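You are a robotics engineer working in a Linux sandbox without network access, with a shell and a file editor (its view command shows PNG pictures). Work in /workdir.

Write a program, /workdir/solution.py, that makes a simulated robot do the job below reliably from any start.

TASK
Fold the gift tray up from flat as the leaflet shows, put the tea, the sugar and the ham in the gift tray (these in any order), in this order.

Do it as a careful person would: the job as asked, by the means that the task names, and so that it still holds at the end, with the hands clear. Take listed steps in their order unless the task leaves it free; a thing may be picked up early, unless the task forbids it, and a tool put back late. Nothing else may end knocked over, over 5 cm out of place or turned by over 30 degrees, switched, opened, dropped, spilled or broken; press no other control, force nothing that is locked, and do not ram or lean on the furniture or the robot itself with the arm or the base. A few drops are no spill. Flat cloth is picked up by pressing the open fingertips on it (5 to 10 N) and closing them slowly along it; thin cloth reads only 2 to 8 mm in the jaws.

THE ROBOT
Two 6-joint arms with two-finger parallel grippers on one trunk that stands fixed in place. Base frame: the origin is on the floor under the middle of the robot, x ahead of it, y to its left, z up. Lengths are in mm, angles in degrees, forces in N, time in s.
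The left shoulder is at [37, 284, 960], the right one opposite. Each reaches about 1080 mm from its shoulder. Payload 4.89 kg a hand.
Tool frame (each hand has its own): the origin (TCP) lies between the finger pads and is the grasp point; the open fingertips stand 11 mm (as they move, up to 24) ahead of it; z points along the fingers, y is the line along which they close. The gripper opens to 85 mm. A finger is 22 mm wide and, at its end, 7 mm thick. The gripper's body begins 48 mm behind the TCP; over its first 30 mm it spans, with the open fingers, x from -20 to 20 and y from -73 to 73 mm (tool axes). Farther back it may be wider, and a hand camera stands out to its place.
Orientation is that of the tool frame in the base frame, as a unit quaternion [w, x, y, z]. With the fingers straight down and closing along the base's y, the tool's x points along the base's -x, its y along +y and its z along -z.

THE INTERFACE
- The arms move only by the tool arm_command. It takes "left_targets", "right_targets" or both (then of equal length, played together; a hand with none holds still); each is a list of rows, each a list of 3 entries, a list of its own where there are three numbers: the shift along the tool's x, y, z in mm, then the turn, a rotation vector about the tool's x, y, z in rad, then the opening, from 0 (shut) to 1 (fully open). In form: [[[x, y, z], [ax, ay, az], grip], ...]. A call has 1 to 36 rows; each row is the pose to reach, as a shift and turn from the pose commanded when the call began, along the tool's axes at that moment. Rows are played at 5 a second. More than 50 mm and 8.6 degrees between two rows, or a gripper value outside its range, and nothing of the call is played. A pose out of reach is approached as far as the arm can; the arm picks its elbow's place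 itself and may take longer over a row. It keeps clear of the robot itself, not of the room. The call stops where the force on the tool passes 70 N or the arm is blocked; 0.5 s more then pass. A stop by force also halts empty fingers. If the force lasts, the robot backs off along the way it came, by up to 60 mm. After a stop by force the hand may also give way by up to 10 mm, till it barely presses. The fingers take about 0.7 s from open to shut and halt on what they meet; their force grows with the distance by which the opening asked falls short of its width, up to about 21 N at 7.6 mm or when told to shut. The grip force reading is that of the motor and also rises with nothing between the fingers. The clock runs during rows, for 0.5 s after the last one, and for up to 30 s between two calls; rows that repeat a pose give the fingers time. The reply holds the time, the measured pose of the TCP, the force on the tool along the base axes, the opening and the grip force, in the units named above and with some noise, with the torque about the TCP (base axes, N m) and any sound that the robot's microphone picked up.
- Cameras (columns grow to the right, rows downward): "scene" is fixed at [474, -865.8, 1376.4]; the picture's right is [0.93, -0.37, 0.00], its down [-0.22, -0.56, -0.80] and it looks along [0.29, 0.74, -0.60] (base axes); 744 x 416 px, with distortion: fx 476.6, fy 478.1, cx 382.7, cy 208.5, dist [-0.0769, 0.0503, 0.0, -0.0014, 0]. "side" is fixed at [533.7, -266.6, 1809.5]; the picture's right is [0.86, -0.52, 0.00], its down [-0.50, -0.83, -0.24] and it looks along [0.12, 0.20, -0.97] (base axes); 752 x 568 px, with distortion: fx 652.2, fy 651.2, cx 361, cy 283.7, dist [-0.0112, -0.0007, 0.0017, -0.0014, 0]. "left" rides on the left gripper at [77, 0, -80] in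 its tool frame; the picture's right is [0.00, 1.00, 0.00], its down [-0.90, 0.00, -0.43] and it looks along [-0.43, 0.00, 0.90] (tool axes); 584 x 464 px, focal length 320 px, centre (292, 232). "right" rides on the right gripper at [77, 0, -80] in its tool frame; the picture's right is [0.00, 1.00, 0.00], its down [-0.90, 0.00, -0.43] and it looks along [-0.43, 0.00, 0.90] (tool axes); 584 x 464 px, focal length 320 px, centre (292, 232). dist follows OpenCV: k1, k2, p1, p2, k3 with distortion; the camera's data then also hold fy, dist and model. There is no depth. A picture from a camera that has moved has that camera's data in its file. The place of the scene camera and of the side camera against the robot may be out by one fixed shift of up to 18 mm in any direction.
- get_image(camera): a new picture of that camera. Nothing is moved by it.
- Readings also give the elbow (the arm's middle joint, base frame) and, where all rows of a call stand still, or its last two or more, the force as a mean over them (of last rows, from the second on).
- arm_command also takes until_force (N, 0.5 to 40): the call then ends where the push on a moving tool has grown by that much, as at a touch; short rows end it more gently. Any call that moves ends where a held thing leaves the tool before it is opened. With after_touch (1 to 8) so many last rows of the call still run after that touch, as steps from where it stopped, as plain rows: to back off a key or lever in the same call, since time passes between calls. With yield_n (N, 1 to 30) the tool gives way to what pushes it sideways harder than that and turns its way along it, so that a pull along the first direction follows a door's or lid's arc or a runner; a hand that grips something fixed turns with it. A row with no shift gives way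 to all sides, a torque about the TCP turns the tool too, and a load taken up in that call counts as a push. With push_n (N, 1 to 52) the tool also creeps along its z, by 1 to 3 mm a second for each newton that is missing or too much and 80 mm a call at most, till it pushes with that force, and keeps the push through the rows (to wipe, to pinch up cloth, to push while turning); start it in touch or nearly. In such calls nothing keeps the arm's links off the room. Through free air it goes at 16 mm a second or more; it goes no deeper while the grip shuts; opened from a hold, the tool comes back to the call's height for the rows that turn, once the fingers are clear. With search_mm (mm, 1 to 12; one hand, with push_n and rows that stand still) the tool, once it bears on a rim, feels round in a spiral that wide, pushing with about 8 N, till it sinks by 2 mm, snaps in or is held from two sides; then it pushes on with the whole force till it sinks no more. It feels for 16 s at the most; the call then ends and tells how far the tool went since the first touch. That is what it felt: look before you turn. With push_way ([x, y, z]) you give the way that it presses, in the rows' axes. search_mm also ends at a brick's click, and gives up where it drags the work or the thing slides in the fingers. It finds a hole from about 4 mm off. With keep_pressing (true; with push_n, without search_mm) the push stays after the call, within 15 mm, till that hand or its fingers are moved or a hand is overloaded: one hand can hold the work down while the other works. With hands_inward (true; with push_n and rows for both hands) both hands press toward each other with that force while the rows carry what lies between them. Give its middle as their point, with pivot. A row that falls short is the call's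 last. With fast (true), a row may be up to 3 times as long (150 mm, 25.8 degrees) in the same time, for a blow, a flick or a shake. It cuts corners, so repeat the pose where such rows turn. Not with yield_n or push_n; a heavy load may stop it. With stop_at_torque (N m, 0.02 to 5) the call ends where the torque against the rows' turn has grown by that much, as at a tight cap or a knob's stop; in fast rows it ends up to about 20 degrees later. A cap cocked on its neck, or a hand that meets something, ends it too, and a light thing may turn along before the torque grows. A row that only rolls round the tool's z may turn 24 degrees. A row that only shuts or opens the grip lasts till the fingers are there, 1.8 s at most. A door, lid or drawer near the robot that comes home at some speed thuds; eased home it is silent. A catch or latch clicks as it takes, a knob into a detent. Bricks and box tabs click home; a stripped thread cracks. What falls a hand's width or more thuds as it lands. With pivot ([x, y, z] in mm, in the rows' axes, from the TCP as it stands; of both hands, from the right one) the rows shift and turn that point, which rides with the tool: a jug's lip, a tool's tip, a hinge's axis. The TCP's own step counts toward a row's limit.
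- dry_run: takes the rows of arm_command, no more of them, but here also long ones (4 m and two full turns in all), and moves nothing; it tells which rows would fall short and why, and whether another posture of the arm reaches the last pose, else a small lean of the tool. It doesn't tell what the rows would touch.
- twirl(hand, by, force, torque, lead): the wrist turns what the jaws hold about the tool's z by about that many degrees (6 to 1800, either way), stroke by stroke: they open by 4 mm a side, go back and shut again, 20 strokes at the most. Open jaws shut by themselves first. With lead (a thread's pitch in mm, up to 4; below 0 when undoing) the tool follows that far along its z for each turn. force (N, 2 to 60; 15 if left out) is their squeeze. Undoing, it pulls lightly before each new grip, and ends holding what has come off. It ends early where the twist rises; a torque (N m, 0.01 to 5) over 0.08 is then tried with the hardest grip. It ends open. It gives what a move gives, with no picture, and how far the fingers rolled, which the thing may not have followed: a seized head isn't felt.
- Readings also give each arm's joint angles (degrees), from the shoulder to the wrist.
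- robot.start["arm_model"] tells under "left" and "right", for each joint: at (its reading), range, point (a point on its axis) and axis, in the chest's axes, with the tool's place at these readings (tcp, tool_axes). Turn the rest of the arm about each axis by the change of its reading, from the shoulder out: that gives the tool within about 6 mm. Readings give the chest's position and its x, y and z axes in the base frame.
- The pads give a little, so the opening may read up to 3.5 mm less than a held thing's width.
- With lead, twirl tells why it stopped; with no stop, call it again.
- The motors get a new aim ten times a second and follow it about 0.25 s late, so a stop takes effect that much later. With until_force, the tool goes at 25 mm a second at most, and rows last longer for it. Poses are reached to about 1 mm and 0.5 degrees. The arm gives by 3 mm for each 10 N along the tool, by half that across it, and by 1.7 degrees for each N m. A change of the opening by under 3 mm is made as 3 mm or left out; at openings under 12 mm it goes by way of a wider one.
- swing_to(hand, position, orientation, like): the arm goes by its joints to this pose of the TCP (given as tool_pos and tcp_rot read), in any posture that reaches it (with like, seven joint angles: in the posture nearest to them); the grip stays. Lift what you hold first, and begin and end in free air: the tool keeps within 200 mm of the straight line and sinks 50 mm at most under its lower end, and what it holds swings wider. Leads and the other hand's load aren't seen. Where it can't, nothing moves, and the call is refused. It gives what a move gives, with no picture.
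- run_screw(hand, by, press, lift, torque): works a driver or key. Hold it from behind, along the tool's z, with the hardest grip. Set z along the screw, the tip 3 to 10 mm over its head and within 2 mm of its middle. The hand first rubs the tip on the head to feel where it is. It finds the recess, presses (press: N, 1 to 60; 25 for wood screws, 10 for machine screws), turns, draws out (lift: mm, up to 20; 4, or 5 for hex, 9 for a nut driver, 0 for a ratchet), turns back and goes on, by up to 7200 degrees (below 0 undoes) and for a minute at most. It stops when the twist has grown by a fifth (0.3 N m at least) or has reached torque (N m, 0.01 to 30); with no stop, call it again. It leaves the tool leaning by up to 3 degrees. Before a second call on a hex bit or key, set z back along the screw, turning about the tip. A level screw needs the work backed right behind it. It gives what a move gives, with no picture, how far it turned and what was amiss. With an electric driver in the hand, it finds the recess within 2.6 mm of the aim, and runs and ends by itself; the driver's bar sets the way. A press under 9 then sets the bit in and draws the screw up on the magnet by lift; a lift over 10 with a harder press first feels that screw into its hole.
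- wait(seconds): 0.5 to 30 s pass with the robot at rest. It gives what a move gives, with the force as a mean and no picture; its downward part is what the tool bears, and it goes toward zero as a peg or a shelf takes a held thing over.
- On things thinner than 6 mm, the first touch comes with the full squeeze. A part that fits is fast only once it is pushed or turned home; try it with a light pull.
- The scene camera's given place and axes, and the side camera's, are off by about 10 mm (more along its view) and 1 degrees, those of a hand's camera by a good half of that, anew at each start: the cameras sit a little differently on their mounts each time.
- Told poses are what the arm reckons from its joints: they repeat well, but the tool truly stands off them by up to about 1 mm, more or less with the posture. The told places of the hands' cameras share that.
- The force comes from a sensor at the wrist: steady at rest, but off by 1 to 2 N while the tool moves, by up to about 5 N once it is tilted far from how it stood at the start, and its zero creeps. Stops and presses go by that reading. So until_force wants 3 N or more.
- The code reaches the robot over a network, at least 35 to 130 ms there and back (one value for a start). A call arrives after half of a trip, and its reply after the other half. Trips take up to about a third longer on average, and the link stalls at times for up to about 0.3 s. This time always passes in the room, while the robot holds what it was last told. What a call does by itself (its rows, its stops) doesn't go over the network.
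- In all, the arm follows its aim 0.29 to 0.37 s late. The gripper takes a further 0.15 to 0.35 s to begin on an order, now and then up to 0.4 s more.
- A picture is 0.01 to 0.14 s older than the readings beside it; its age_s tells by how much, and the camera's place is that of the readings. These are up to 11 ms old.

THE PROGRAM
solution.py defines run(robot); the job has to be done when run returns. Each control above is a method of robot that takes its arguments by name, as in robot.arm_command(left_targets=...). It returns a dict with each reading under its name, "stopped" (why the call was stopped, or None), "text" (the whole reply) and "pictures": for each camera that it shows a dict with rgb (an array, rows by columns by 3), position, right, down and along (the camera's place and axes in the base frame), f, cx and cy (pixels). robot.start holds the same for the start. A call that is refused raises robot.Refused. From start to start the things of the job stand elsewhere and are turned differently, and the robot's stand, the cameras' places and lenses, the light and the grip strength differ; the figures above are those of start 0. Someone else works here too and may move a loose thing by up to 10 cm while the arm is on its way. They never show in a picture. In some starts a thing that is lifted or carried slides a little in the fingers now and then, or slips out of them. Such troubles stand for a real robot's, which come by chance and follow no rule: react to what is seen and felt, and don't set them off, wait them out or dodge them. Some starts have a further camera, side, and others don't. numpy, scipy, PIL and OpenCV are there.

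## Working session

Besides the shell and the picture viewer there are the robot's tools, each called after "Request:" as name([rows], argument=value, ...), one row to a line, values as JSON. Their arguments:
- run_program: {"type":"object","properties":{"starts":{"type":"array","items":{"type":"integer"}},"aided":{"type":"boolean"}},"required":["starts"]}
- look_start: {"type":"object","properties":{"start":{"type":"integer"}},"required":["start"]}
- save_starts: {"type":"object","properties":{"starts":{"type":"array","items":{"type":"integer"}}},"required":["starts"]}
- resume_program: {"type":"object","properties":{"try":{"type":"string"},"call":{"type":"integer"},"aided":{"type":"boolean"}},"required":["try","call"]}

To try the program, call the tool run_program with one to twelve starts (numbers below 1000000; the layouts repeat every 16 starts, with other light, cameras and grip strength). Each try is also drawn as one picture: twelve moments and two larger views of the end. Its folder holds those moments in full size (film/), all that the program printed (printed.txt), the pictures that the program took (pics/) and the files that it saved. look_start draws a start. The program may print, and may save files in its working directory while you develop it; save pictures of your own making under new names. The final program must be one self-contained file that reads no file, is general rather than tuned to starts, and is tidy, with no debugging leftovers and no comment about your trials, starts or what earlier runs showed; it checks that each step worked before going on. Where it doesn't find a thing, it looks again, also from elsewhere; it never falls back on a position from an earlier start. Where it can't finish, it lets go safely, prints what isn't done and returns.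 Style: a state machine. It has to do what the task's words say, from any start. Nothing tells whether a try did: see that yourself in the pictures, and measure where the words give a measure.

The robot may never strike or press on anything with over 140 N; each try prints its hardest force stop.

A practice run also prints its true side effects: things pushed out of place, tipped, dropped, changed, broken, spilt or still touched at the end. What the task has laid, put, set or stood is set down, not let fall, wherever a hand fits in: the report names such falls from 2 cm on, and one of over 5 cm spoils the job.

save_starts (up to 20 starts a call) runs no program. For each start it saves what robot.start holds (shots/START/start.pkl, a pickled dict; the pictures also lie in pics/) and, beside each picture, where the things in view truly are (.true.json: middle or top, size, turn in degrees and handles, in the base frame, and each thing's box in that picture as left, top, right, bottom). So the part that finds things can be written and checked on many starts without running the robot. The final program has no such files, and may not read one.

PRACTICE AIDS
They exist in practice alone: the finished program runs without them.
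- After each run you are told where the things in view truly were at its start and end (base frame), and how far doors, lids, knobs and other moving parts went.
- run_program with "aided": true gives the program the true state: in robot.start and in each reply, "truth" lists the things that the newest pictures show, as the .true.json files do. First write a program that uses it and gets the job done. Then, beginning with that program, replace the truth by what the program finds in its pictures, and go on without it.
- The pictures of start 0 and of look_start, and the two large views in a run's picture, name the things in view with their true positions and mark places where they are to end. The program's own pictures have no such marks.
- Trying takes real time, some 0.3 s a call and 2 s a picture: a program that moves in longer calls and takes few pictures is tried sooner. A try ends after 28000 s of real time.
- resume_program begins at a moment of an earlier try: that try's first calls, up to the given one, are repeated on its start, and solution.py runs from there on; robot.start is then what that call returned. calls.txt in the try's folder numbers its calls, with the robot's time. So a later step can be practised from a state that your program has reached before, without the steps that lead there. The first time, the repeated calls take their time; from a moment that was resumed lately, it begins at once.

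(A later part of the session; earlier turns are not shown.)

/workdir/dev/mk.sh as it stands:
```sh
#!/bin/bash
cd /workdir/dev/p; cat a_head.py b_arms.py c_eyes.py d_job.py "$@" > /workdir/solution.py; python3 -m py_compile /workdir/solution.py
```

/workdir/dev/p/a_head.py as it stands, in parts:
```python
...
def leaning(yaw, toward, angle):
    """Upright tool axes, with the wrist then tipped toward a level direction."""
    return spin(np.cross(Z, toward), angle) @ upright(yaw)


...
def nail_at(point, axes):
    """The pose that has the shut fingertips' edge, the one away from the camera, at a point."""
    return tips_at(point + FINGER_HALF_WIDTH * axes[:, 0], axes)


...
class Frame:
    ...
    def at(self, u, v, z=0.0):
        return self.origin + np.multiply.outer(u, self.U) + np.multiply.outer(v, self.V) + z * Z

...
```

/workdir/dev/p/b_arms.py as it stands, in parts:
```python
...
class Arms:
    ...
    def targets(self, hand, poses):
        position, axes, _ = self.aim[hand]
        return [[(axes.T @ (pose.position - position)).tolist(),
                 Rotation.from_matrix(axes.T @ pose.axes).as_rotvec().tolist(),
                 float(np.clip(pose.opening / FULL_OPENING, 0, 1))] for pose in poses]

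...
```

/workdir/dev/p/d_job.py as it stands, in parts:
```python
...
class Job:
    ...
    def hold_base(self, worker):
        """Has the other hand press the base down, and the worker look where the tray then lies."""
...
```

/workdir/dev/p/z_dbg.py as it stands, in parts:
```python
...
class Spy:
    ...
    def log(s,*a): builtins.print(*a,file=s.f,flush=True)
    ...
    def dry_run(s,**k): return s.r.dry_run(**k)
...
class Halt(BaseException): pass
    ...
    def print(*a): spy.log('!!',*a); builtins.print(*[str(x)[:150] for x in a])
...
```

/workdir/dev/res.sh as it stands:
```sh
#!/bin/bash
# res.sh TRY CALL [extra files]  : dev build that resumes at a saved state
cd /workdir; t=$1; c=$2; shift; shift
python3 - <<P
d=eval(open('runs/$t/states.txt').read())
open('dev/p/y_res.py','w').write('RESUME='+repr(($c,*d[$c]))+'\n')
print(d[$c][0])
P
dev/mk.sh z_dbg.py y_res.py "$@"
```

Request:
run_program(starts=[8,12,1,10], aided=true)

```text
start 8: the program ran to its end; ended at 841 s after 400 calls; force stops 0; side effects: none; picture: runs/028_start8/film.png
truly, at the start (base frame, mm): gift tray middle [822.0, -199.0, 741.0], turned -102.0 degrees; tea middle [793.0, 188.0, 750.0], turned -97.0 degrees; gift tray inside top [826.0, -200.0, 743.0], turned -102.0 degrees; sugar middle [651.0, -233.0, 750.0], turned -93.0 degrees; ham middle [623.0, -343.0, 751.0], turned 31.0 degrees; gift tray right front ear middle [703.0, -311.0, 741.0], turned to 0.0 degrees (shut 90.0, open 0.0); gift tray left front ear middle [760.0, -48.0, 741.0], turned to 0.0 degrees (shut 90.0, open 0.0); gift tray front wall middle [730.0, -179.0, 741.0], turned to 0.0 degrees (shut 90.0, open 0.0); gift tray right inner wall middle [780.0, -392.0, 741.0],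 turned to 0.0 degrees (shut 90.0, open 0.0); gift tray right wall top middle [787.0, -362.0, 741.0], turned to 0.0 degrees (shut 90.0, open 0.0); gift tray right outer wall middle [793.0, -332.0, 741.0], turned to 0.0 degrees (shut 90.0, open 0.0)
truly, at the end (base frame, mm): gift tray middle [696.0, 31.0, 741.0], turned 90.0 degrees; tea middle [695.0, 70.0, 753.0], turned -179.0 degrees; gift tray inside top [692.0, 31.0, 743.0], turned 90.0 degrees; sugar middle [723.0, -2.0, 753.0], turned -90.0 degrees; ham middle [668.0, -4.0, 754.0], turned 45.0 degrees; gift tray left wall top middle [695.0, -75.0, 796.0], turned to 94.0 degrees (shut 90.0, open 0.0); gift tray right wall top middle [696.0, 136.0, 796.0], turned to 94.8 degrees (shut 90.0, open 0.0); gift tray left back ear middle [658.0, -74.0, 768.0], turned to 89.6 degrees (shut 90.0, open 0.0); gift tray right back ear middle [659.0, 136.0, 768.0], turned to 89.6 degrees (shut 90.0, open 0.0); gift tray left outer wall middle [695.0, -78.0, 769.0], turned to 89.5 degrees (shut 90.0, open 0.0); gift tray right outer wall middle [696.0, 139.0, 769.0], turned to 89.5 degrees (shut 90.0, open 0.0); gift tray left inner wall middle [695.0, -71.0, 769.0], turned to 85.3 degrees (shut 90.0, open 0.0); gift tray right inner wall middle [696.0, 132.0, 769.0], turned to 84.4 degrees (shut 90.0, open 0.0); gift tray left front ear middle [732.0, -75.0, 768.0], turned to 89.6 degrees (shut 90.0, open 0.0); gift tray right front ear middle [733.0, 136.0, 768.0], turned to 89.6 degrees (shut 90.0, open 0.0); gift tray back wall middle [629.0, 31.0, 769.0], turned to 89.4 degrees (shut 90.0, open 0.0)
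truly, parts that move: gift tray right front ear turns from 90 (shut) to 0 (open) degrees: 0 at the start, -44.3 to 150.6 on the way, 89.6 at the end; gift tray left front ear turns from 90 (shut) to 0 (open) degrees: 0 at the start, -44.3 to 151.7 on the way, 89.6 at the end; gift tray front wall turns from 90 (shut) to 0 (open) degrees: 0 at the start, 0 to 150.7 on the way, 89.9 at the end; gift tray right inner wall turns from 90 (shut) to 0 (open) degrees: 0 at the start, 0 to 108.6 on the way, 84.4 at the end; gift tray right wall top turns from 90 (shut) to 0 (open) degrees: 0 at the start, 0 to 99.2 on the way, 94.8 at the end; gift tray right outer wall turns from 90 (shut) to 0 (open) degrees: 0 at the start, 0 to 90.5 on the way, 89.5 at the end; gift tray right back ear turns from 90 (shut) to 0 (open) degrees: 0 at the start, -44 to 152.2 on the way, 89.6 at the end; gift tray back wall turns from 90 (shut) to 0 (open) degrees: 0 at the start, 0 to 150.6 on the way, 89.4 at the end
The gift tray is folded, and the tea, the sugar and the ham are in it.

start 12: the program ran to its end; ended at 456 s after 235 calls; force stops 0; side effects: none; picture: runs/028_start12/film.png
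truly, at the start (base frame, mm): gift tray middle [563.0, 30.0, 741.0], turned 131.0 degrees; tea middle [655.0, 265.0, 750.0], turned -101.0 degrees; gift tray inside top [560.0, 28.0, 743.0], turned 131.0 degrees; sugar middle [641.0, -466.0, 750.0], turned 132.0 degrees; ham middle [546.0, -450.0, 751.0], turned 121.0 degrees; gift tray right front ear middle [545.0, 193.0, 741.0], turned to 0.0 degrees (shut 90.0, open 0.0); gift tray front wall middle [634.0, 92.0, 741.0], turned to 0.0 degrees (shut 90.0, open 0.0); gift tray right outer wall middle [474.0, 133.0, 741.0], turned to 0.0 degrees (shut 90.0, open 0.0); gift tray left back ear middle [581.0, -132.0, 741.0], turned to 0.0 degrees (shut 90.0, open 0.0); gift tray right wall top middle [454.0, 156.0, 741.0], turned to 0.0 degrees (shut 90.0, open 0.0); gift tray right inner wall middle [434.0, 179.0, 741.0], turned to 0.0 degrees (shut 90.0, open 0.0); gift tray left front ear middle [721.0, -11.0, 741.0], turned to 0.0 degrees (shut 90.0, open 0.0); gift tray right back ear middle [405.0, 71.0, 741.0], turned to 0.0 degrees (shut 90.0, open 0.0); gift tray back wall middle [492.0, -31.0, 741.0], turned to 0.0 degrees (shut 90.0, open 0.0); gift tray left inner wall middle [692.0, -119.0, 741.0], turned to 0.0 degrees (shut 90.0, open 0.0); gift tray left wall top middle [672.0, -96.0, 741.0], turned to 0.0 degrees (shut 90.0, open 0.0)
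truly, at the end (base frame, mm): gift tray middle [498.0, 0.0, 741.0], turned 93.0 degrees; tea middle [655.0, 265.0, 750.0], turned -101.0 degrees; gift tray inside top [494.0, 0.0, 743.0], turned 93.0 degrees; sugar middle [641.0, -466.0, 750.0], turned 132.0 degrees; ham middle [546.0, -450.0, 751.0], turned 121.0 degrees; gift tray right inner wall middle [486.0, 197.0, 742.0], turned to -0.0 degrees (shut 90.0, open 0.0); gift tray left inner wall middle [510.0, -197.0, 742.0], turned to -0.0 degrees (shut 90.0, open 0.0); gift tray right wall top middle [488.0, 166.0, 742.0], turned to -0.0 degrees (shut 90.0, open 0.0); gift tray left wall top middle [508.0, -167.0, 742.0], turned to -0.0 degrees (shut 90.0, open 0.0); gift tray right outer wall middle [490.0, 136.0, 742.0], turned to 0.2 degrees (shut 90.0, open 0.0); gift tray left outer wall middle [506.0, -136.0, 742.0], turned to 0.0 degrees (shut 90.0, open 0.0); gift tray right front ear middle [582.0, 140.0, 742.0], turned to 0.1 degrees (shut 90.0, open 0.0); gift tray left back ear middle [413.0, -140.0, 742.0], turned to 0.0 degrees (shut 90.0, open 0.0); gift tray left front ear middle [598.0, -129.0, 742.0], turned to 0.0 degrees (shut 90.0, open 0.0); gift tray right back ear middle [397.0, 129.0, 742.0], turned to 0.1 degrees (shut 90.0, open 0.0); gift tray front wall middle [592.0, 6.0, 742.0], turned to 0.0 degrees (shut 90.0, open 0.0)
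truly, parts that move: gift tray right front ear turns from 90 (shut) to 0 (open) degrees: 0 at the start, 0 to 0.1 on the way, 0.1 at the end; gift tray front wall turns from 90 (shut) to 0 (open) degrees: 0 at the start, 0 to 0.1 on the way, 0 at the end; gift tray right outer wall turns from 90 (shut) to 0 (open) degrees: 0 at the start, 0 to 0.2 on the way, 0.2 at the end; gift tray left back ear turns from 90 (shut) to 0 (open) degrees: 0 at the start, 0 to 0 on the way, 0 at the end; gift tray right wall top turns from 90 (shut) to 0 (open) degrees: 0 at the start, 0 to 0 on the way, -0 at the end; gift tray right inner wall turns from 90 (shut) to 0 (open) degrees: 0 at the start, 0 to 0 on the way, -0 at the end; gift tray left front ear turns from 90 (shut) to 0 (open) degrees: 0 at the start, 0 to 0 on the way, 0 at the end; gift tray right back ear turns from 90 (shut) to 0 (open) degrees: 0 at the start, 0 to 0.1 on the way, 0.1 at the end
Giving up at the step 'long_wall'.
Not done: the gift tray isn't fully folded.
Not done: the tea isn't in the gift tray.
Not done: the ham isn't in the gift tray.
Not done: the sugar isn't in the gift tray.

start 1: the program ran to its end; ended at 630 s after 337 calls; force stops 0; side effects: none; picture: runs/028_start1/film.png
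truly, at the start (base frame, mm): gift tray middle [600.0, -141.0, 741.0], turned 174.0 degrees; tea middle [597.0, 267.0, 750.0], turned 23.0 degrees; gift tray inside top [599.0, -145.0, 743.0], turned 174.0 degrees; sugar middle [819.0, -352.0, 750.0], turned 125.0 degrees; ham middle [733.0, -377.0, 751.0], turned 123.0 degrees; gift tray right front ear middle [476.0, -34.0, 741.0], turned to 0.0 degrees (shut 90.0, open 0.0); gift tray front wall middle [610.0, -47.0, 741.0], turned to 0.0 degrees (shut 90.0, open 0.0); gift tray back wall middle [590.0, -234.0, 741.0], turned to 0.0 degrees (shut 90.0, open 0.0); gift tray right outer wall middle [464.0, -126.0, 741.0], turned to -0.0 degrees (shut 90.0, open 0.0); gift tray left front ear middle [743.0, -63.0, 741.0], turned to 0.0 degrees (shut 90.0, open 0.0); gift tray right wall top middle [434.0, -123.0, 741.0], turned to -0.0 degrees (shut 90.0, open 0.0); gift tray right inner wall middle [404.0, -120.0, 741.0], turned to -0.0 degrees (shut 90.0, open 0.0); gift tray left back ear middle [724.0, -247.0, 741.0], turned to 0.0 degrees (shut 90.0, open 0.0); gift tray right back ear middle [456.0, -219.0, 741.0], turned to 0.0 degrees (shut 90.0, open 0.0); gift tray left outer wall middle [735.0, -155.0, 741.0], turned to 0.0 degrees (shut 90.0, open 0.0)
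truly, at the end (base frame, mm): gift tray middle [543.0, 1.0, 741.0], turned 90.0 degrees; tea middle [629.0, 315.0, 750.0], turned 24.0 degrees; gift tray inside top [539.0, 1.0, 743.0], turned 90.0 degrees; sugar middle [819.0, -352.0, 750.0], turned 125.0 degrees; ham middle [733.0, -377.0, 751.0], turned 123.0 degrees; gift tray left inner wall middle [544.0, -196.0, 742.0], turned to -0.0 degrees (shut 90.0, open 0.0); gift tray right inner wall middle [542.0, 199.0, 742.0], turned to -0.0 degrees (shut 90.0, open 0.0); gift tray left wall top middle [543.0, -165.0, 742.0], turned to -0.0 degrees (shut 90.0, open 0.0); gift tray right wall top middle [542.0, 168.0, 742.0], turned to 0.0 degrees (shut 90.0, open 0.0); gift tray left outer wall middle [543.0, -135.0, 742.0], turned to 0.0 degrees (shut 90.0, open 0.0); gift tray right outer wall middle [542.0, 137.0, 742.0], turned to 0.0 degrees (shut 90.0, open 0.0); gift tray left back ear middle [450.0, -134.0, 742.0], turned to 0.1 degrees (shut 90.0, open 0.0); gift tray right back ear middle [449.0, 136.0, 742.0], turned to 0.0 degrees (shut 90.0, open 0.0); gift tray right front ear middle [635.0, 136.0, 742.0], turned to 0.2 degrees (shut 90.0, open 0.0); gift tray left front ear middle [636.0, -133.0, 742.0], turned to 0.2 degrees (shut 90.0, open 0.0); gift tray back wall middle [448.0, 1.0, 742.0], turned to 0.0 degrees (shut 90.0, open 0.0)
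truly, parts that move: gift tray right front ear turns from 90 (shut) to 0 (open) degrees: 0 at the start, 0 to 0.2 on the way, 0.2 at the end; gift tray front wall turns from 90 (shut) to 0 (open) degrees: 0 at the start, 0 to 0.1 on the way, 0 at the end; gift tray back wall turns from 90 (shut) to 0 (open) degrees: 0 at the start, 0 to 0 on the way, 0 at the end; gift tray right outer wall turns from 90 (shut) to 0 (open) degrees: -0 at the start, -0 to -0 on the way, 0 at the end; gift tray left front ear turns from 90 (shut) to 0 (open) degrees: 0 at the start, 0 to 0.2 on the way, 0.2 at the end; gift tray right wall top turns from 90 (shut) to 0 (open) degrees: -0 at the start, -0 to -0 on the way, 0 at the end; gift tray right inner wall turns from 90 (shut) to 0 (open) degrees: -0 at the start, -0 to -0 on the way, -0 at the end; gift tray left back ear turns from 90 (shut) to 0 (open) degrees: 0 at the start, 0 to 0.1 on the way, 0.1 at the end
Setback at the step 'calibrate': the views of the blank disagree
Setback at the step 'calibrate': the views of the blank disagree
Setback at the step 'calibrate': the views of the blank disagree
Setback at the step 'calibrate': the views of the blank disagree
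Giving up at the step 'long_wall'.
Not done: the gift tray isn't fully folded.
Not done: the tea isn't in the gift tray.
Not done: the ham isn't in the gift tray.
Not done: the sugar isn't in the gift tray.

start 10: the program ran to its end; ended at 769 s after 374 calls; force stops 0; side effects: none; picture: runs/028_start10/film.png
truly, at the start (base frame, mm): gift tray middle [795.0, -123.0, 741.0], turned -138.0 degrees; tea middle [931.0, 170.0, 750.0], turned 67.0 degrees; gift tray inside top [798.0, -126.0, 743.0], turned -138.0 degrees; sugar middle [576.0, -439.0, 750.0], turned -160.0 degrees; ham middle [767.0, -393.0, 751.0], turned -42.0 degrees; gift tray front wall middle [732.0, -53.0, 741.0], turned to 0.0 degrees (shut 90.0, open 0.0); gift tray left front ear middle [832.0, 36.0, 741.0], turned to 0.0 degrees (shut 90.0, open 0.0); gift tray right front ear middle [633.0, -144.0, 741.0], turned to 0.0 degrees (shut 90.0, open 0.0); gift tray right inner wall middle [649.0, -255.0, 741.0], turned to 0.0 degrees (shut 90.0, open 0.0); gift tray right back ear middle [757.0, -282.0, 741.0], turned to 0.0 degrees (shut 90.0, open 0.0); gift tray left outer wall middle [896.0, -31.0, 741.0], turned to 0.0 degrees (shut 90.0, open 0.0); gift tray right outer wall middle [694.0, -214.0, 741.0], turned to 0.0 degrees (shut 90.0, open 0.0); gift tray right wall top middle [671.0, -235.0, 741.0], turned to 0.0 degrees (shut 90.0, open 0.0); gift tray left wall top middle [919.0, -11.0, 741.0], turned to 0.0 degrees (shut 90.0, open 0.0); gift tray left inner wall middle [941.0, 10.0, 741.0], turned to 0.0 degrees (shut 90.0, open 0.0); gift tray back wall middle [858.0, -192.0, 741.0], turned to 0.0 degrees (shut 90.0, open 0.0)
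truly, at the end (base frame, mm): gift tray middle [592.0, 0.0, 741.0], turned 125.0 degrees; tea middle [931.0, 170.0, 750.0], turned 67.0 degrees; gift tray inside top [589.0, -2.0, 743.0], turned 125.0 degrees; sugar middle [576.0, -439.0, 750.0], turned -160.0 degrees; ham middle [767.0, -393.0, 751.0], turned -42.0 degrees; gift tray right inner wall middle [478.0, 161.0, 742.0], turned to -0.0 degrees (shut 90.0, open 0.0); gift tray right wall top middle [496.0, 136.0, 742.0], turned to 0.1 degrees (shut 90.0, open 0.0); gift tray right front ear middle [561.0, 108.0, 768.0], turned to 86.6 degrees (shut 90.0, open 0.0); gift tray right outer wall middle [514.0, 111.0, 742.0], turned to 0.0 degrees (shut 90.0, open 0.0); gift tray left back ear middle [622.0, -108.0, 769.0], turned to 89.8 degrees (shut 90.0, open 0.0); gift tray right back ear middle [501.0, 62.0, 769.0], turned to 93.1 degrees (shut 90.0, open 0.0); gift tray left inner wall middle [706.0, -161.0, 742.0], turned to -0.0 degrees (shut 90.0, open 0.0); gift tray left wall top middle [689.0, -136.0, 742.0], turned to 0.0 degrees (shut 90.0, open 0.0); gift tray left outer wall middle [671.0, -111.0, 742.0], turned to 0.0 degrees (shut 90.0, open 0.0); gift tray back wall middle [537.0, -39.0, 769.0], turned to 87.5 degrees (shut 90.0, open 0.0); gift tray left front ear middle [683.0, -64.0, 768.0], turned to 90.5 degrees (shut 90.0, open 0.0)
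truly, parts that move: gift tray front wall turns from 90 (shut) to 0 (open) degrees: 0 at the start, 0 to 156.3 on the way, 90 at the end; gift tray left front ear turns from 90 (shut) to 0 (open) degrees: 0 at the start, -63.8 to 154.1 on the way, 90.5 at the end; gift tray right front ear turns from 90 (shut) to 0 (open) degrees: 0 at the start, -63.8 to 147.9 on the way, 86.6 at the end; gift tray right inner wall turns from 90 (shut) to 0 (open) degrees: 0 at the start, 0 to 0 on the way, -0 at the end; gift tray right back ear turns from 90 (shut) to 0 (open) degrees: 0 at the start, -66.5 to 158.2 on the way, 93.1 at the end; gift tray left outer wall turns from 90 (shut) to 0 (open) degrees: 0 at the start, 0 to 0.2 on the way, 0 at the end; gift tray right outer wall turns from 90 (shut) to 0 (open) degrees: 0 at the start, 0 to 0.3 on the way, 0 at the end; gift tray right wall top turns from 90 (shut) to 0 (open) degrees: 0 at the start, 0 to 0.1 on the way, 0.1 at the end
Setback at the step 'outer_wall': a pose is out of reach
Setback at the step 'outer_wall': a pose is out of reach
Setback at the step 'outer_wall': a pose is out of reach
Setback at the step 'outer_wall': a pose is out of reach
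Setback at the step 'outer_wall': a pose is out of reach
Setback at the step 'outer_wall': a pose is out of reach
Giving up at the step 'outer_wall'.
Not done: the gift tray isn't fully folded.
Not done: the tea isn't in the gift tray.
Not done: the ham isn't in the gift tray.
Not done: the sugar isn't in the gift tray.
```

```bash
cd /workdir; cat > dev/lg.sh <<'E'
#!/bin/bash
# lg.sh TRY FROM TO : calls of a try, short
awk -v a=$2 -v b=$3 '$1>=a && $1<=b' /workdir/runs/$1/log.txt | grep -E "^    [0-9]" | sed -E 's/stopped in row ([0-9]+) \([a-z]+ hand\): the force on the tool changed by as much as was asked; the ?c?/TOUCH\1/' | cut -c1-${4:-210}
E
cat > dev/st.sh <<'E'
#!/bin/bash
# st.sh TRY : states of a try
grep -vE "^    |^>> inspect" /workdir/runs/$1/log.txt | sed -E "s/edge [0-9]+ -?[0-9.]+ u -?[0-9]+ w/w/; s/ 7[34][0-9]\.[0-9]\]/]/; s/[(')]//g" | cut -c1-${2:-200}
E
chmod +x dev/*.sh; for t in 12 1 10; do echo "##### $t"; dev/st.sh 028_start$t 230 | head -48; done
```

```text
##### 12
>> survey after call 0
== survey: tray [560.2  31. ] 0.0 edge 404 -0.3 u None    -> calibrate 
>> calibrate after call 6
== calibrate: tray [560.1  29.9] 40.9 edge 409 -0.2 u None  {tea: [655.0, 265.0], -12, ham: [544.0, -452.0], -45, sugar: [638.0, -467.0], 41} {left: array[-0.3,  3.5, -1.1, -0.2, -0.3,  0. ], right: array[-1.6,  4.6, -7.1, -0.6, -
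== inspect: tray [563.7  30.2] 40.7 w [2, 0] e [0, 0, 0, 0] [flat, 0, flat, 0]   -> slide 
>> slide after call 44
== inspect: tray [499.8   2.7] 11.4 w [4, 0] e [0, 0, 0, 0] [flat, 0, flat, 0]   -> slide 
>> slide after call 55
== inspect: tray [496.2  -0.3] 2.6 w [6, 0] e [0, 0, 0, 0] [flat, 0, flat, 0]   -> long_wall 
>> long_wall after call 67
== inspect: tray [497.7   0.2] 3.0 w [4, 0] e [0, 0, 0, 0] [flat, 0, flat, 0]   -> long_wall 
>> long_wall after call 92
== inspect: tray [496.6  -0.5] 2.7 w [4, 0] e [0, 0, 0, 0] [flat, 0, flat, 0]   -> long_wall 
>> long_wall after call 120
== inspect: tray [496.8  -0.4] 2.7 w [4, 0] e [0, 0, 0, 0] [flat, 0, flat, 0]   -> long_wall 
>> long_wall after call 149
== inspect: tray [497.   -0.7] 2.8 w [4, 0] e [0, 0, 0, 0] [flat, 0, flat, 0]   -> long_wall 
>> long_wall after call 177
== inspect: tray [497.3  -0.5] 2.8 w [4, 0] e [0, 0, 0, 0] [flat, 0, flat, 0]   -> long_wall 
>> long_wall after call 205
== inspect: tray [497.1  -0.6] 2.9 w [4, 0] e [0, 0, 0, 0] [flat, 0, flat, 0]   -> long_wall 
!! Giving up at the step long_wall.
!! Not done: the gift tray isnt fully folded.
!! Not done: the tea isnt in the gift tray.
!! Not done: the ham isnt in the gift tray.
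!! Not done: the sugar isnt in the gift tray.
##### 1
>> survey after call 0
== survey: tray [ 604.2 -137.9  729.7] 0.0 edge 461 0.3 u None    -> calibrate 
>> calibrate after call 8
!! Setback at the step calibrate: the views of the blank disagree
>> calibrate after call 38
!! Setback at the step calibrate: the views of the blank disagree
>> calibrate after call 53
!! Setback at the step calibrate: the views of the blank disagree
>> calibrate after call 68
!! Setback at the step calibrate: the views of the blank disagree
>> calibrate after call 82
== calibrate: tray [ 600.6 -140.4 ] 84.3 edge 458 0.4 u None  {tea: [1236.0, 345.0], -56, ham: [735.0, -376.0], -27, sugar: [822.0, -352.0], 35} {right: array[ 1.8, -2.4, -3.6, -0.2, -0.2, -0.1], left: array[ -2.5,   5.8, -15.7,  
== inspect: tray [ 600.3 -140.5 ] 84.3 w [0, 0] e [0, 0, 0, 0] [flat, 0, flat, 0]   -> slide 
>> slide after call 106
== inspect: tray [523.7  -1.3] 22.6 w [4, 0] e [0, 0, 0, 0] [flat, 0, flat, 0]   -> clear 
>> clear after call 120
== inspect: tray [524.   -1.5] 22.6 w [4, 0] e [0, 0, 0, 0] [flat, 0, flat, 0]   -> slide 
>> slide after call 137
== inspect: tray [545.6   1.2] 5.9 w [2, 0] e [0, -4, 0, 0] [flat, 0, flat, 0]   -> slide 
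>> slide after call 148
== inspect: tray [542.8   1.4] 1.3 w [2, 0] e [-4, -4, 0, 0] [flat, 0, flat, 0]   -> long_wall 
>> long_wall after call 159
== inspect: tray [542.9   1.5] 1.3 w [0, 0] e [0, -4, 0, 0] [flat, 0, flat, 0]   -> long_wall 
>> long_wall after call 188
== inspect: tray [543.2   1.3] 1.4 w [0, 0] e [0, -4, 0, 0] [flat, 0, flat, 0]   -> long_wall 
>> long_wall after call 219
== inspect: tray [543.5   1.3] 1.4 w [0, 0] e [0, -4, 0, 0] [flat, 0, flat, 0]   -> long_wall 
>> long_wall after call 250
== inspect: tray [543.4   1.5] 1.5 w [0, 0] e [0, -4, 0, 0] [flat, 0, flat, 0]   -> long_wall 
>> long_wall after call 278
== inspect: tray [543.3   1.3] 1.5 w [0, 0] e [0, -4, 0, 0] [flat, 0, flat, 0]   -> long_wall 
>> long_wall after call 307
== inspect: tray [543.6   1.2] 1.6 w [0, 0] e [0, -4, 0, 0] [flat, 0, flat, 0]   -> long_wall 
!! Giving up at the step long_wall.
!! Not done: the gift tray isnt fully folded.
!! Not done: the tea isnt in the gift tray.
!! Not done: the ham isnt in the gift tray.
!! Not done: the sugar isnt in the gift tray.
##### 10
>> survey after call 0
== survey: tray [ 796.6 -119.1 ] 0.0 edge 507 0.1 u None    -> calibrate 
>> calibrate after call 6
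== calibrate: tray [ 793.7 -124.3  740. ] -47.0 edge 505 0.4 u None  {tea: [927.0, 176.0], -23, ham: [770.0, -389.0], -27, sugar: [579.0, -441.0], -69} {right: array[ 2. , -3.9,  6.1, -0.2,  0.1, -0.1], left: array[ -2.6,   2.7, -
== inspect: tray [ 794.9 -121.9  740. ] -46.9 w [0, 0] e [0, 0, 0, 0] [flat, 0, flat, 0]   -> slide 
>> slide after call 47
== inspect: tray [609.1  -1.5 740. ] -8.7 w [4, 0] e [0, 0, 0, 0] [flat, 0, flat, 0]   -> slide 
>> slide after call 61
== inspect: tray [594.    1.1 740. ] -2.4 w [4, 0] e [0, 0, 0, 0] [flat, 0, flat, 0]   -> long_wall 
>> long_wall after call 72
== inspect: tray [596.1   1.  740. ] -3.6 w [18, 0] e [0, 0, 0, 0] [flat, 0, flat, 0]   -> long_wall 
>> long_wall after call 99
== inspect: tray [598.5   1.5 740. ] -4.3 w [26, 0] e [0, 0, 0, 0] [flat, 0, flat, 0]   -> long_wall 
>> long_wall after call 126
== inspect: tray [601.7   1.7 740. ] -5.9 w [96, 0] e [-36, 0, -40, 0] [flat, 0, flat, 0]   -> carry 
>> carry after call 154
== inspect: tray [590.7   0.2 740. ] 0.7 w [8, 92] e [0, -36, 0, 116] [flat, 0, flat, 0]   -> long_wall 
>> long_wall after call 162
== inspect: tray [593.1   0.7 740. ] -0.2 w [24, 92] e [0, -36, 0, -36] [flat, 0, flat, 0]   -> long_wall 
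>> long_wall after call 189
== inspect: tray [594.1   0.7 740. ] -0.7 w [90, 92] e [-36, -36, -36, -36] [flat, 0, flat, 0]   -> ears 
>> ears after call 217
== inspect: tray [595.1   0.3 740. ] -2.2 w [88, 88] e [92, 88, -40, -36] [flat, 0, flat, 0]   -> ears 
>> ears after call 238
== inspect: tray [595.5  -0.2 740. ] -2.2 w [90, 90] e [92, 88, 88, 88] [flat, 0, flat, 0]   -> carry 
>> carry after call 258
== inspect: tray [591.    0.7 740. ] 35.7 w [90, 92] e [92, 88, 88, 88] [flat, 0, flat, 0]   -> outer_wall 
>> outer_wall after call 270
!! Setback at the step outer_wall: a pose is out of reach
== inspect: tray [591.1   0.6 740. ] 35.8 w [90, 92] e [92, 88, 88, 88] [flat, 0, flat, 0]   -> outer_wall 
>> outer_wall after call 286
!! Setback at the step outer_wall: a pose is out of reach
== inspect: tray [591.4   0.4 740. ] 35.8 w [90, 92] e [92, 88, 88, 88] [flat, 0, flat, 0]   -> outer_wall 
>> outer_wall after call 304
!! Setback at the step outer_wall: a pose is out of reach
== inspect: tray [591.3   0.8 740. ] 35.7 w [90, 92] e [92, 88, 88, 88] [flat, 0, flat, 0]   -> outer_wall 
>> outer_wall after call 322
!! Setback at the step outer_wall: a pose is out of reach
== inspect: tray [591.4   0.5 740. ] 35.7 w [90, 92] e [92, 88, 88, 88] [flat, 0, flat, 0]   -> outer_wall 
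>> outer_wall after call 340
!! Setback at the step outer_wall: a pose is out of reach
== inspect: tray [591.6   0.5 740. ] 35.8 w [90, 92] e [92, 88, 88, 88] [flat, 0, flat, 0]   -> outer_wall 
>> outer_wall after call 357
!! Setback at the step outer_wall: a pose is out of reach
== inspect: tray [591.6   0.3 740. ] 35.8 w [90, 92] e [92, 88, 88, 88] [flat, 0, flat, 0]   -> outer_wall 
!! Giving up at the step outer_wall.
!! Not done: the gift tray isnt fully folded.
!! Not done: the tea isnt in the gift tray.
```

```bash
cd /workdir; dev/lg.sh 028_start12 68 88 130; echo; dev/lg.sh 028_start1 165 176 130; echo; dev/lg.sh 028_start10 78 86 130; echo; dev/lg.sh 028_start10 275 286 230
```

```text
    68 t106 r5 [507.7 -55.9 841.5] F[ 0.2  0.3 -0.2] w0.0  w 0 0 |l e 0 0 o 0 -0 -0 |r e 0 0 o 0 0 -0 | 497 1 741 93.0 
    69 t110 r21 [507.2 -55.9 766.7] F[0.7 0.5 1.3] w0.0 until_force=4.0 TOUCH21w 0 0 |l e 0 0 o 0 -0 -0 |r e 0 0 o 0 0 -0 | 497 1 
    70 t112 r4 [507.3 -56.2 765.7] F[-4.8 -2.4 24.6] w0.0 push_n=25  w 0 0 |l e 0 0 o 0 -0 -0 |r e 0 0 o 0 0 -0 | 497 1 741 93.0 
    71 t115 l7 [517.6  86.6 941. ] F[ 0.1 -0.2 -0.5] w0.0  w 0 0 |l e 0 0 o 0 -0 -0 |r e 0 0 o 0 0 -0 | 497 1 741 93.0 
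    72 t116 l1 [519.2  85.2 940.3] F[-0.3 -0.1  0. ] w0.0  w 0 0 |l e 0 0 o 0 -0 -0 |r e 0 0 o 0 0 -0 | 497 1 741 93.0 
    73 picture left
    74 t118 l9 [319.6  50.8 780.3] F[ 2.8  1.  -1.3] w0.0  w 0 0 |l e 0 0 o 0 -0 -0 |r e 0 0 o 0 0 -0 | 497 1 741 93.0 
    75 t121 l10 [319.4  51.1 729.9] F[ 2.8  1.3 -1.6] w0.0 until_force=8  w 0 0 |l e 0 0 o 0 -0 -0 |r e 0 0 o 0 0 -0 | 497 1 741 9
    76 t122 l3 [337.6  51.4 729.6] F[ 2.2  1.  -2.2] w0.0  w 0 0 |l e 0 0 o 0 -0 -0 |r e 0 0 o 0 0 -0 | 497 1 741 93.0 
    77 t130 l33 [425.8  56.6 785.8] F[-0.1 -0.2 -0.6] w0.0  w 0 0 |l e 0 0 o 0 -0 -0 |r e 0 0 o 0 -0 -0 | 497 1 741 93.0 
    78 t131 l2 [427.7  56.7 781.8] F[ 0.2  0.  -0.7] w0.0  w 0 0 |l e 0 0 o 0 -0 -0 |r e 0 0 o 0 -0 -0 | 497 1 741 93.0 
    79 t132 l2 [428.9  56.7 778.8] F[-0.1  0.2 -1. ] w0.0  w 0 0 |l e 0 0 o 0 -0 -0 |r e 0 0 o 0 -0 -0 | 497 1 741 93.0 
    80 t133 l2 [429.5  57.2 777.1] F[ 0.3  0.1 -0.5] w0.0  w 0 0 |l e 0 0 o 0 -0 -0 |r e 0 0 o 0 -0 -0 | 497 1 741 93.0 
    81 t134 l2 [430.5  56.7 774.1] F[ 0.4  0.3 -0.4] w0.0  w 0 0 |l e 0 0 o 0 -0 -0 |r e 0 0 o 0 -0 -0 | 497 1 741 93.0 
    82 t136 l2 [431.1  57.4 772.3] F[ 0.6  0.1 -0.6] w0.0  w 0 0 |l e 0 0 o 0 -0 -0 |r e 0 0 o 0 -0 -0 | 497 1 741 93.0 
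    83 t137 l2 [431.8  56.9 770. ] F[ 0.9  0.3 -0.8] w0.0  w 0 0 |l e 0 0 o 0 -0 -0 |r e 0 0 o 0 -0 -0 | 497 1 741 93.0 
    84 t145  w 0 0 |l e 0 0 o 0 -0 -0 |r e 0 0 o 0 -0 -0 | 497 1 741 93.0 
    85 t149 l12 [338.6  51.6 825.7] F[ 1.7  0.6 -2.3] w0.0  w 0 0 |l e 0 0 o 0 -0 -0 |r e 0 0 o 0 -0 -0 | 497 1 741 93.0 
    86 t151 r6 [507.  -55.6 889.1] F[0.4 0.2 0. ] w0.0  w 0 0 |l e 0 0 o 0 -0 -0 |r e 0 0 o 0 -0 -0 | 497 0 741 93.0 
    87 t152 r1 [507.  -55.8 898.5] F[-0.1 -0.2  0.1] w0.0  w 0 0 |l e 0 0 o 0 -0 -0 |r e 0 0 o 0 -0 -0 | 497 0 741 93.0 
    88 t155 r8 [ 499.9 -339.9  953.8] F[ 0.1 -0.4 -0.1] w0.0  w 0 0 |l e 0 0 o 0 -0 -0 |r e 0 0 o 0 -0 -0 | 497 0 741 93.0 

    165 picture left
    166 t282 l9 [368.8  60.3 778.6] F[-1.7  2.8  1.5] w0.0  w 0 0 |l e 0 0 o 0 0 0 |r e 0 0 o 0 0 0 | 542 2 741 90.0 
    167 t283 l1 [369.3  57.3 779. ] F[-1.3  3.   0.9] w0.0  w 0 0 |l e 0 0 o 0 0 0 |r e 0 0 o 0 0 0 | 542 2 741 90.0 
    168 t285 l10 [369.8  57.2 738.1] F[-0.7  2.7  1.5] w0.0 until_force=8  w 0 0 |l e 0 0 o 0 0 0 |r e 0 0 o 0 0 0 | 542 2 741 90.
    169 t286 l3 [371.8  56.7 738.2] F[-1.4  3.   0.8] w0.0  w 0 0 |l e 0 0 o 0 0 0 |r e 0 0 o 0 0 0 | 542 2 741 90.0 
    170 t294 l33 [460.5  59.2 794.2] F[-0.7  0.9  0.5] w0.0  w 0 0 |l e 0 0 o 0 0 0 |r e 0 0 o 0 0 -0 | 542 2 741 90.0 
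    171 t295 l2 [462.1  58.3 790. ] F[-0.5  1.2  1.1] w0.0  w 0 0 |l e 0 0 o 0 0 0 |r e 0 0 o 0 0 -0 | 542 2 741 90.0 
    172 t297 l2 [463.8  58.7 788. ] F[-1.3  1.9  0.9] w0.0  w 0 0 |l e 0 0 o 0 0 0 |r e 0 0 o 0 0 -0 | 542 2 741 90.0 
    173 t298 l2 [464.2  58.9 785.2] F[-0.6  0.9  1.1] w0.0  w 0 0 |l e 0 0 o 0 0 0 |r e 0 0 o 0 0 -0 | 542 2 741 90.0 
    174 t299 l2 [465.   58.4 782.9] F[-0.3  1.3  1. ] w0.0  w 0 0 |l e 0 0 o 0 0 0 |r e 0 0 o 0 0 -0 | 542 2 741 90.0 
    175 t300 l2 [466.   58.6 780.8] F[-0.8  1.2  0.8] w0.0  w 0 0 |l e 0 0 o 0 0 0 |r e 0 0 o 0 0 -0 | 542 2 741 90.0 
    176 t301 l2 [466.2  58.8 778.1] F[-0.6  0.9  0.4] w0.0  w 0 0 |l e 0 0 o 0 0 0 |r e 0 0 o 0 0 -0 | 542 2 741 90.0 

    78 picture left
    79 t135 l9 [421.8  67.2 779.7] F[-1.  -1.6  1.4] w0.0  w 0 0 |l e 0 0 o 0 -0 0 |r e 0 0 o 0 0 0 | 594 1 741 -93.0 
    80 t138 l10 [422.1  67.7 744.2] F[-1.4 -1.2  1.1] w0.0 until_force=8  w 0 0 |l e 0 0 o 0 -0 0 |r e 0 0 o 0 0 0 | 594 1 741 -93
    81 t139 l3 [463.1  66.1 744.3] F[-5.8 -0.2  1.1] w0.0  w 0 4 |l e 0 0 o 0 -0 0 |r e 0 0 o 0 0 0 | 596 1 741 -94.0 
    82 t146 l33 [552.2  62.2 801.1] F[-1.5 -1.5  0.8] w0.0  w 0 17 |l e 0 0 o 0 -0 0 |r e 0 0 o 0 0 0 | 597 1 741 -94.0 
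    83 t147 l2 [554.6  61.9 796.9] F[-1.  -1.2  0.8] w0.0  w 0 17 |l e 0 0 o 0 -0 0 |r e 0 0 o 0 0 0 | 597 1 741 -94.0 
    84 t148 l2 [555.2  62.3 794.1] F[-0.5 -1.3  0.3] w0.0  w 0 17 |l e 0 0 o 0 -0 0 |r e 0 0 o 0 0 0 | 597 1 741 -94.0 
    85 t150 l2 [555.8  61.9 792.4] F[-1.3 -0.8  0.4] w0.0  w 0 17 |l e 0 0 o 0 -0 0 |r e 0 0 o 0 0 0 | 597 1 741 -94.0 
    86 t151 l2 [556.8  61.9 789.5] F[-0.9 -1.1  1. ] w0.0  w 0 17 |l e 0 0 o 0 -0 0 |r e 0 0 o 0 0 0 | 597 1 741 -94.0 

    275 t587 l7 [563.1  84.8 940. ] F[-0.1  1.3 -0.4] w0.0  w 88 90 |l e 90 91 o 0 0 0 |r e 93 87 o 0 0 -0 | 592 0 741 125.0 
    276 picture left
    277 t591 l16 [408.6 212.  859.6] F[-0.6  2.7 -0.9] w0.0  w 88 90 |l e 90 91 o 0 0 0 |r e 93 87 o 0 0 -0 | 592 0 741 125.0 
    278 t592 l2 [408.6 212.5 859.1] F[-0.5  2.4 -0.8] w0.0  w 88 90 |l e 90 91 o 0 0 0 |r e 93 87 o 0 0 -0 | 592 0 741 125.0 
    279 t593 l2 [408.5 212.5 859.1] F[-0.3  2.6 -0.9] w0.0  w 88 90 |l e 90 91 o 0 0 0 |r e 93 87 o 0 0 -0 | 592 0 741 125.0 
    280 t594 l2 [408.5 212.5 859.1] F[-0.3  2.6 -1. ] w0.0  w 88 90 |l e 90 91 o 0 0 0 |r e 93 87 o 0 0 -0 | 592 0 741 125.0 
    281 t596 l6 [407.7 212.  893.2] F[-0.3  2.3 -1.3] w0.0 r6 [631.  -40.4 888.2] F[0.  0.7 0. ] w0.0  w 88 90 |l e 90 91 o 0 0 0 |r e 93 87 o 0 0 -0 | 592 0 741 125.0 
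    282 t597 r1 [630.8 -40.4 899. ] F[-0.2  0.1 -0.1] w0.0  w 88 90 |l e 90 91 o 0 0 0 |r e 93 87 o 0 0 -0 | 592 0 741 125.0 
    283 t600 l9 [504.  340.2 954.4] F[-0.4  0.1 -0.9] w0.0 r9 [ 504.9 -338.9  952.7] F[0.2 0.4 0.5] w0.0  w 88 90 |l e 90 91 o 0 0 0 |r e 93 87 o 0 0 -0 | 592 0 741 125.0 
    284 t600 l1 [506.3 340.8 953.3] F[-0.6  0.1 -0.9] w0.0  w 88 90 |l e 90 91 o 0 0 0 |r e 93 87 o 0 0 -0 | 592 0 741 125.0 
    285 t603 l9 [606.3  10.6 990.4] F[-0.3  1.  -0.8] w0.0  w 88 90 |l e 90 91 o 0 0 0 |r e 93 87 o 0 0 -0 | 592 0 741 125.0 
    286 picture left
```

View /workdir/runs/028_start12/film.png

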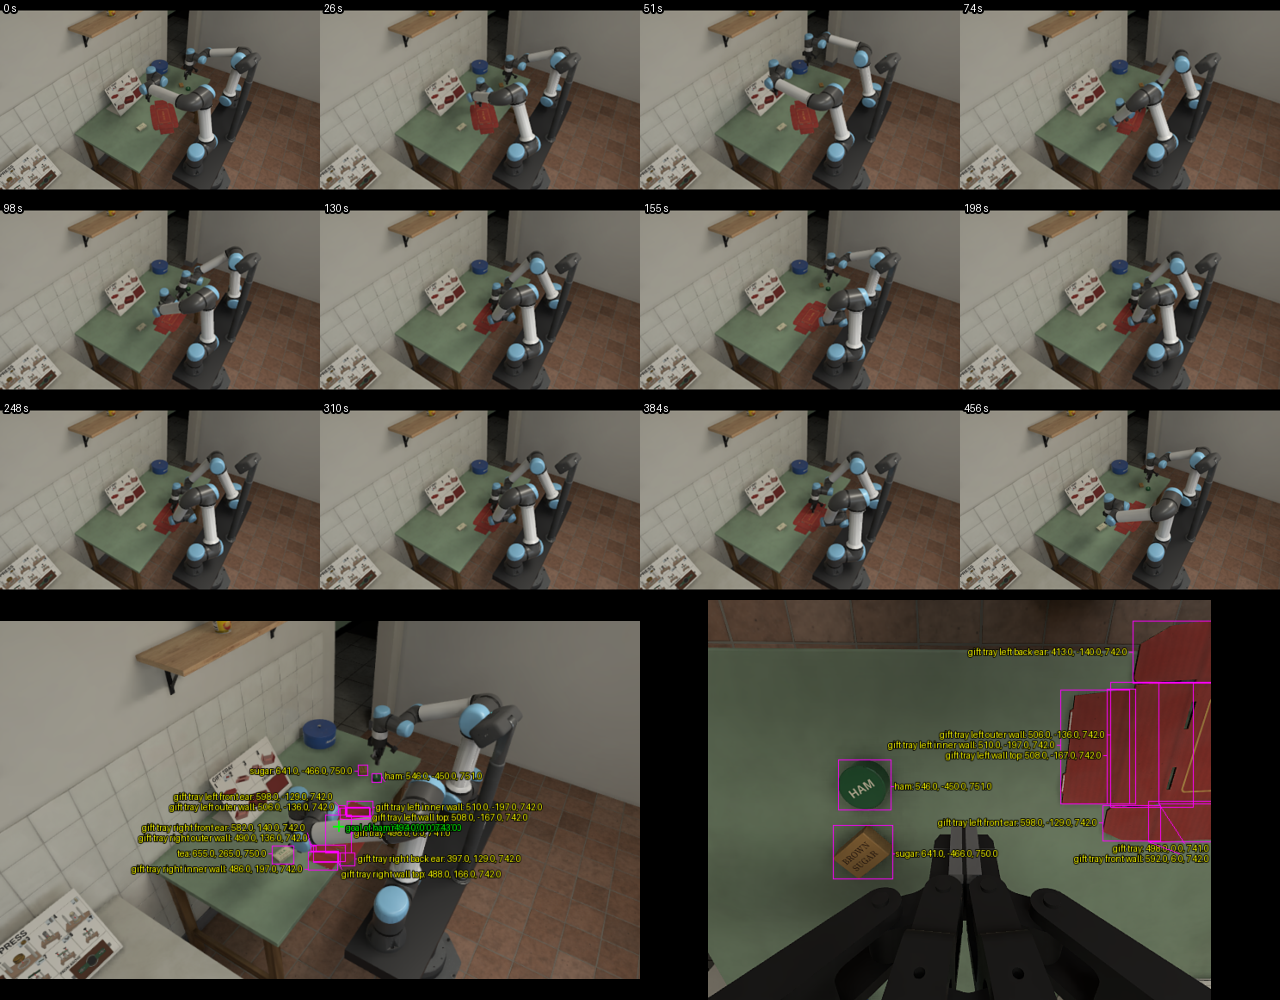

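```bash
cd /workdir; cat > dev/p/x_dry.py <<'E'
def tweak(job):
    r=job.robot; A=job.arms
    tray=job.tray
    def dry(hand,poses,label):
        rep=r.dry_run(**{hand+'_targets':A.targets(hand,poses)})
        builtins.print(label,'->',rep['text'][:600].replace('\n',' | '))
    job.hold_base('left'); tray=job.tray
    for lean in (45,35,25,15):
        def nail(v,z): return nail_at(tray.at(60,v,z),leaning(tray.yaw,tray.V,lean))
        dry('left',[nail(150,30),nail(150,-20),nail(108,-20)],f'lean {lean}')
    builtins.print(A.reply['text'])
    builtins.print(r.start.get('arm_model'))
    raise SystemExit
E
dev/res.sh 028_start12 67 x_dry.py; sed -i 's/    raise SystemExit/    return "done"/' dev/p/x_dry.py; dev/res.sh 028_start12 67 x_dry.py
```

```text
long_wall
long_wall
```

Request:
resume_program(try="028_start12", call=67, aided=true)

```text
start 12: the program ran to its end; ended at 122 s after 13 calls; force stops 0; side effects: none; picture: runs/029_start12/film.png
truly, at the start (base frame, mm): gift tray middle [563.0, 30.0, 741.0], turned 131.0 degrees; tea middle [655.0, 265.0, 750.0], turned -101.0 degrees; gift tray inside top [560.0, 28.0, 743.0], turned 131.0 degrees; sugar middle [641.0, -466.0, 750.0], turned 132.0 degrees; ham middle [546.0, -450.0, 751.0], turned 121.0 degrees; gift tray right front ear middle [545.0, 193.0, 741.0], turned to 0.0 degrees (shut 90.0, open 0.0); gift tray front wall middle [634.0, 92.0, 741.0], turned to 0.0 degrees (shut 90.0, open 0.0); gift tray right outer wall middle [474.0, 133.0, 741.0], turned to 0.0 degrees (shut 90.0, open 0.0); gift tray left back ear middle [581.0, -132.0, 741.0], turned to 0.0 degrees (shut 90.0, open 0.0); gift tray right wall top middle [454.0, 156.0, 741.0], turned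 to 0.0 degrees (shut 90.0, open 0.0); gift tray right inner wall middle [434.0, 179.0, 741.0], turned to 0.0 degrees (shut 90.0, open 0.0); gift tray left front ear middle [721.0, -11.0, 741.0], turned to 0.0 degrees (shut 90.0, open 0.0); gift tray right back ear middle [405.0, 71.0, 741.0], turned to 0.0 degrees (shut 90.0, open 0.0); gift tray back wall middle [492.0, -31.0, 741.0], turned to 0.0 degrees (shut 90.0, open 0.0); gift tray left inner wall middle [692.0, -119.0, 741.0], turned to 0.0 degrees (shut 90.0, open 0.0); gift tray left wall top middle [672.0, -96.0, 741.0], turned to 0.0 degrees (shut 90.0, open 0.0)
truly, at the end (base frame, mm): gift tray middle [497.0, 1.0, 741.0], turned 93.0 degrees; tea middle [655.0, 265.0, 750.0], turned -101.0 degrees; gift tray inside top [493.0, 0.0, 743.0], turned 93.0 degrees; sugar middle [641.0, -466.0, 750.0], turned 132.0 degrees; ham middle [546.0, -450.0, 751.0], turned 121.0 degrees; gift tray right inner wall middle [486.0, 197.0, 742.0], turned to -0.0 degrees (shut 90.0, open 0.0); gift tray left inner wall middle [508.0, -196.0, 742.0], turned to -0.0 degrees (shut 90.0, open 0.0); gift tray right wall top middle [488.0, 167.0, 742.0], turned to 0.0 degrees (shut 90.0, open 0.0); gift tray left wall top middle [506.0, -166.0, 742.0], turned to -0.0 degrees (shut 90.0, open 0.0); gift tray right outer wall middle [489.0, 136.0, 742.0], turned to 0.2 degrees (shut 90.0, open 0.0); gift tray left outer wall middle [504.0, -135.0, 742.0], turned to 0.0 degrees (shut 90.0, open 0.0); gift tray right front ear middle [582.0, 140.0, 742.0], turned to 0.1 degrees (shut 90.0, open 0.0); gift tray left back ear middle [411.0, -139.0, 742.0], turned to 0.0 degrees (shut 90.0, open 0.0); gift tray left front ear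 middle [597.0, -129.0, 742.0], turned to 0.0 degrees (shut 90.0, open 0.0); gift tray right back ear middle [397.0, 130.0, 742.0], turned to 0.1 degrees (shut 90.0, open 0.0); gift tray front wall middle [591.0, 6.0, 742.0], turned to 0.1 degrees (shut 90.0, open 0.0)
truly, parts that move: gift tray right front ear turns from 90 (shut) to 0 (open) degrees: 0 at the start, 0 to 0.1 on the way, 0.1 at the end; gift tray front wall turns from 90 (shut) to 0 (open) degrees: 0 at the start, 0 to 0.1 on the way, 0.1 at the end; gift tray right outer wall turns from 90 (shut) to 0 (open) degrees: 0 at the start, 0 to 0.2 on the way, 0.2 at the end; gift tray left back ear turns from 90 (shut) to 0 (open) degrees: 0 at the start, 0 to 0 on the way, 0 at the end; gift tray right wall top turns from 90 (shut) to 0 (open) degrees: 0 at the start, 0 to 0 on the way, 0 at the end; gift tray right inner wall turns from 90 (shut) to 0 (open) degrees: 0 at the start, 0 to 0 on the way, -0 at the end; gift tray left front ear turns from 90 (shut) to 0 (open) degrees: 0 at the start, 0 to 0 on the way, 0 at the end; gift tray right back ear turns from 90 (shut) to 0 (open) degrees: 0 at the start, 0 to 0.1 on the way, 0.1 at the end
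0 degrees; no clear posture reaches the last pose from here; it does with the tool turned by [-8.0, 10.0, -7.0] degrees about the base axes)
lean 35 -> every row is in reach
lean 25 -> every row is in reach
lean 15 -> every row is in reach
t: 115.1
left_tool_pos: [519.6, 86.0, 940.3]
left_tcp_rot: [-0.001, -0.025, 1.0, 0.002]
left_ft_force: [-0.1, -0.1, 0.2]
left_ft_torque: [-0.01, 0.0, 0.01]
left_width: 0.0
left_gripper_force: 35.4
left_joint angles: [22.4, 14.9, 0.0, 103.7, 118.4, 90.1, 25.3]
left_elbow: [158.8, 372.1, 1371.0]
right_tool_pos: [507.7, -55.7, 765.9]
right_tcp_rot: [-0.002, -0.022, 0.996, 0.081]
right_ft_force: [-4.8, -2.8, 24.3]
right_still pressing with: 25
right_ft_torque: [-0.03, 0.18, 0.02]
right_width: 0.0
right_gripper_force: 33.9
right_joint angles: [21.9, 31.1, 0.0, 114.9, 149.1, 81.2, 19.6]
right_elbow: [261.1, -331.9, 1324.1]
left joints allow a turn about the tool's z of: [200.0, -150.0]
chest position: [-0.5, -0.1, 960.0]
chest axes: [[1.0, 0.0, 0.0005], [0.0, 1.0, 0.0], [-0.0005, 0.0, 1.0]]
{'left': {'at': [12.85, 13.98, 0.0, 87.79, 101.79, 89.96, 12.91], 'range': [[-170.0, 170.0], [-95.0, 112.0], [0.0, 0.0], [2.0, 164.0], [-66.0, 273.0], [-170.0, 170.0], [-175.0, 175.0]], 'point': [[60.0, 420.0, 0.0], [29.3, 285.5, 0.0], [29.3, 285.5, 0.0], [158.5, 390.3, 412.4], [532.7, 305.0, 332.5], [504.4, 181.2, 332.5], [601.9, 158.8, 232.5]], 'axis': [[0.0, 0.0, -1.0], [0.2224, 0.9749, 0.0], [0.0, 0.0, 0.0], [0.2224, 0.9749, 0.0], [-0.2224, -0.9749, 0.0], [0.9749, -0.2224, 0.0003], [-0.0001, 0.0007, 1.0]], 'slides': [False, False, False, False, False, False, False], 'tcp': [602.0, 158.7, 90.4], 'tool_axes': [[-1.0, -0.001, -0.0001], [-0.001, 1.0, -0.0007], [0.0001, -0.0007, -1.0]]}, 'right': {'at': [-7.0, -3.45, 0.0, 115.19, 111.68, 89.97, -6.99], 'range':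 [[-170.0, 170.0], [-95.0, 112.0], [0.0, 0.0], [2.0, 164.0], [-66.0, 273.0], [-170.0, 170.0], [-175.0, 175.0]], 'point': [[60.0, -420.0, 0.0], [76.8, -283.0, 0.0], [76.8, -283.0, 0.0], [35.5, -409.9, 424.2], [396.9, -454.3, 279.0], [412.3, -328.2, 279.0], [511.5, -340.4, 178.9]], 'axis': [[0.0, 0.0, 1.0], [0.1218, 0.9926, 0.0], [0.0, 0.0, 0.0], [0.1218, 0.9926, 0.0], [-0.1218, -0.9926, 0.0], [-0.9926, 0.1218, 0.001], [-0.001, 0.0007, -1.0]], 'slides': [False, False, False, False, False, False, False], 'tcp': [511.4, -340.3, 36.9], 'tool_axes': [[-1.0, 0.0001, 0.001], [0.0001, 1.0, 0.0007], [-0.001, 0.0007, -1.0]]}}
The gift tray is folded, and the tea, the sugar and the ham are in it.
```

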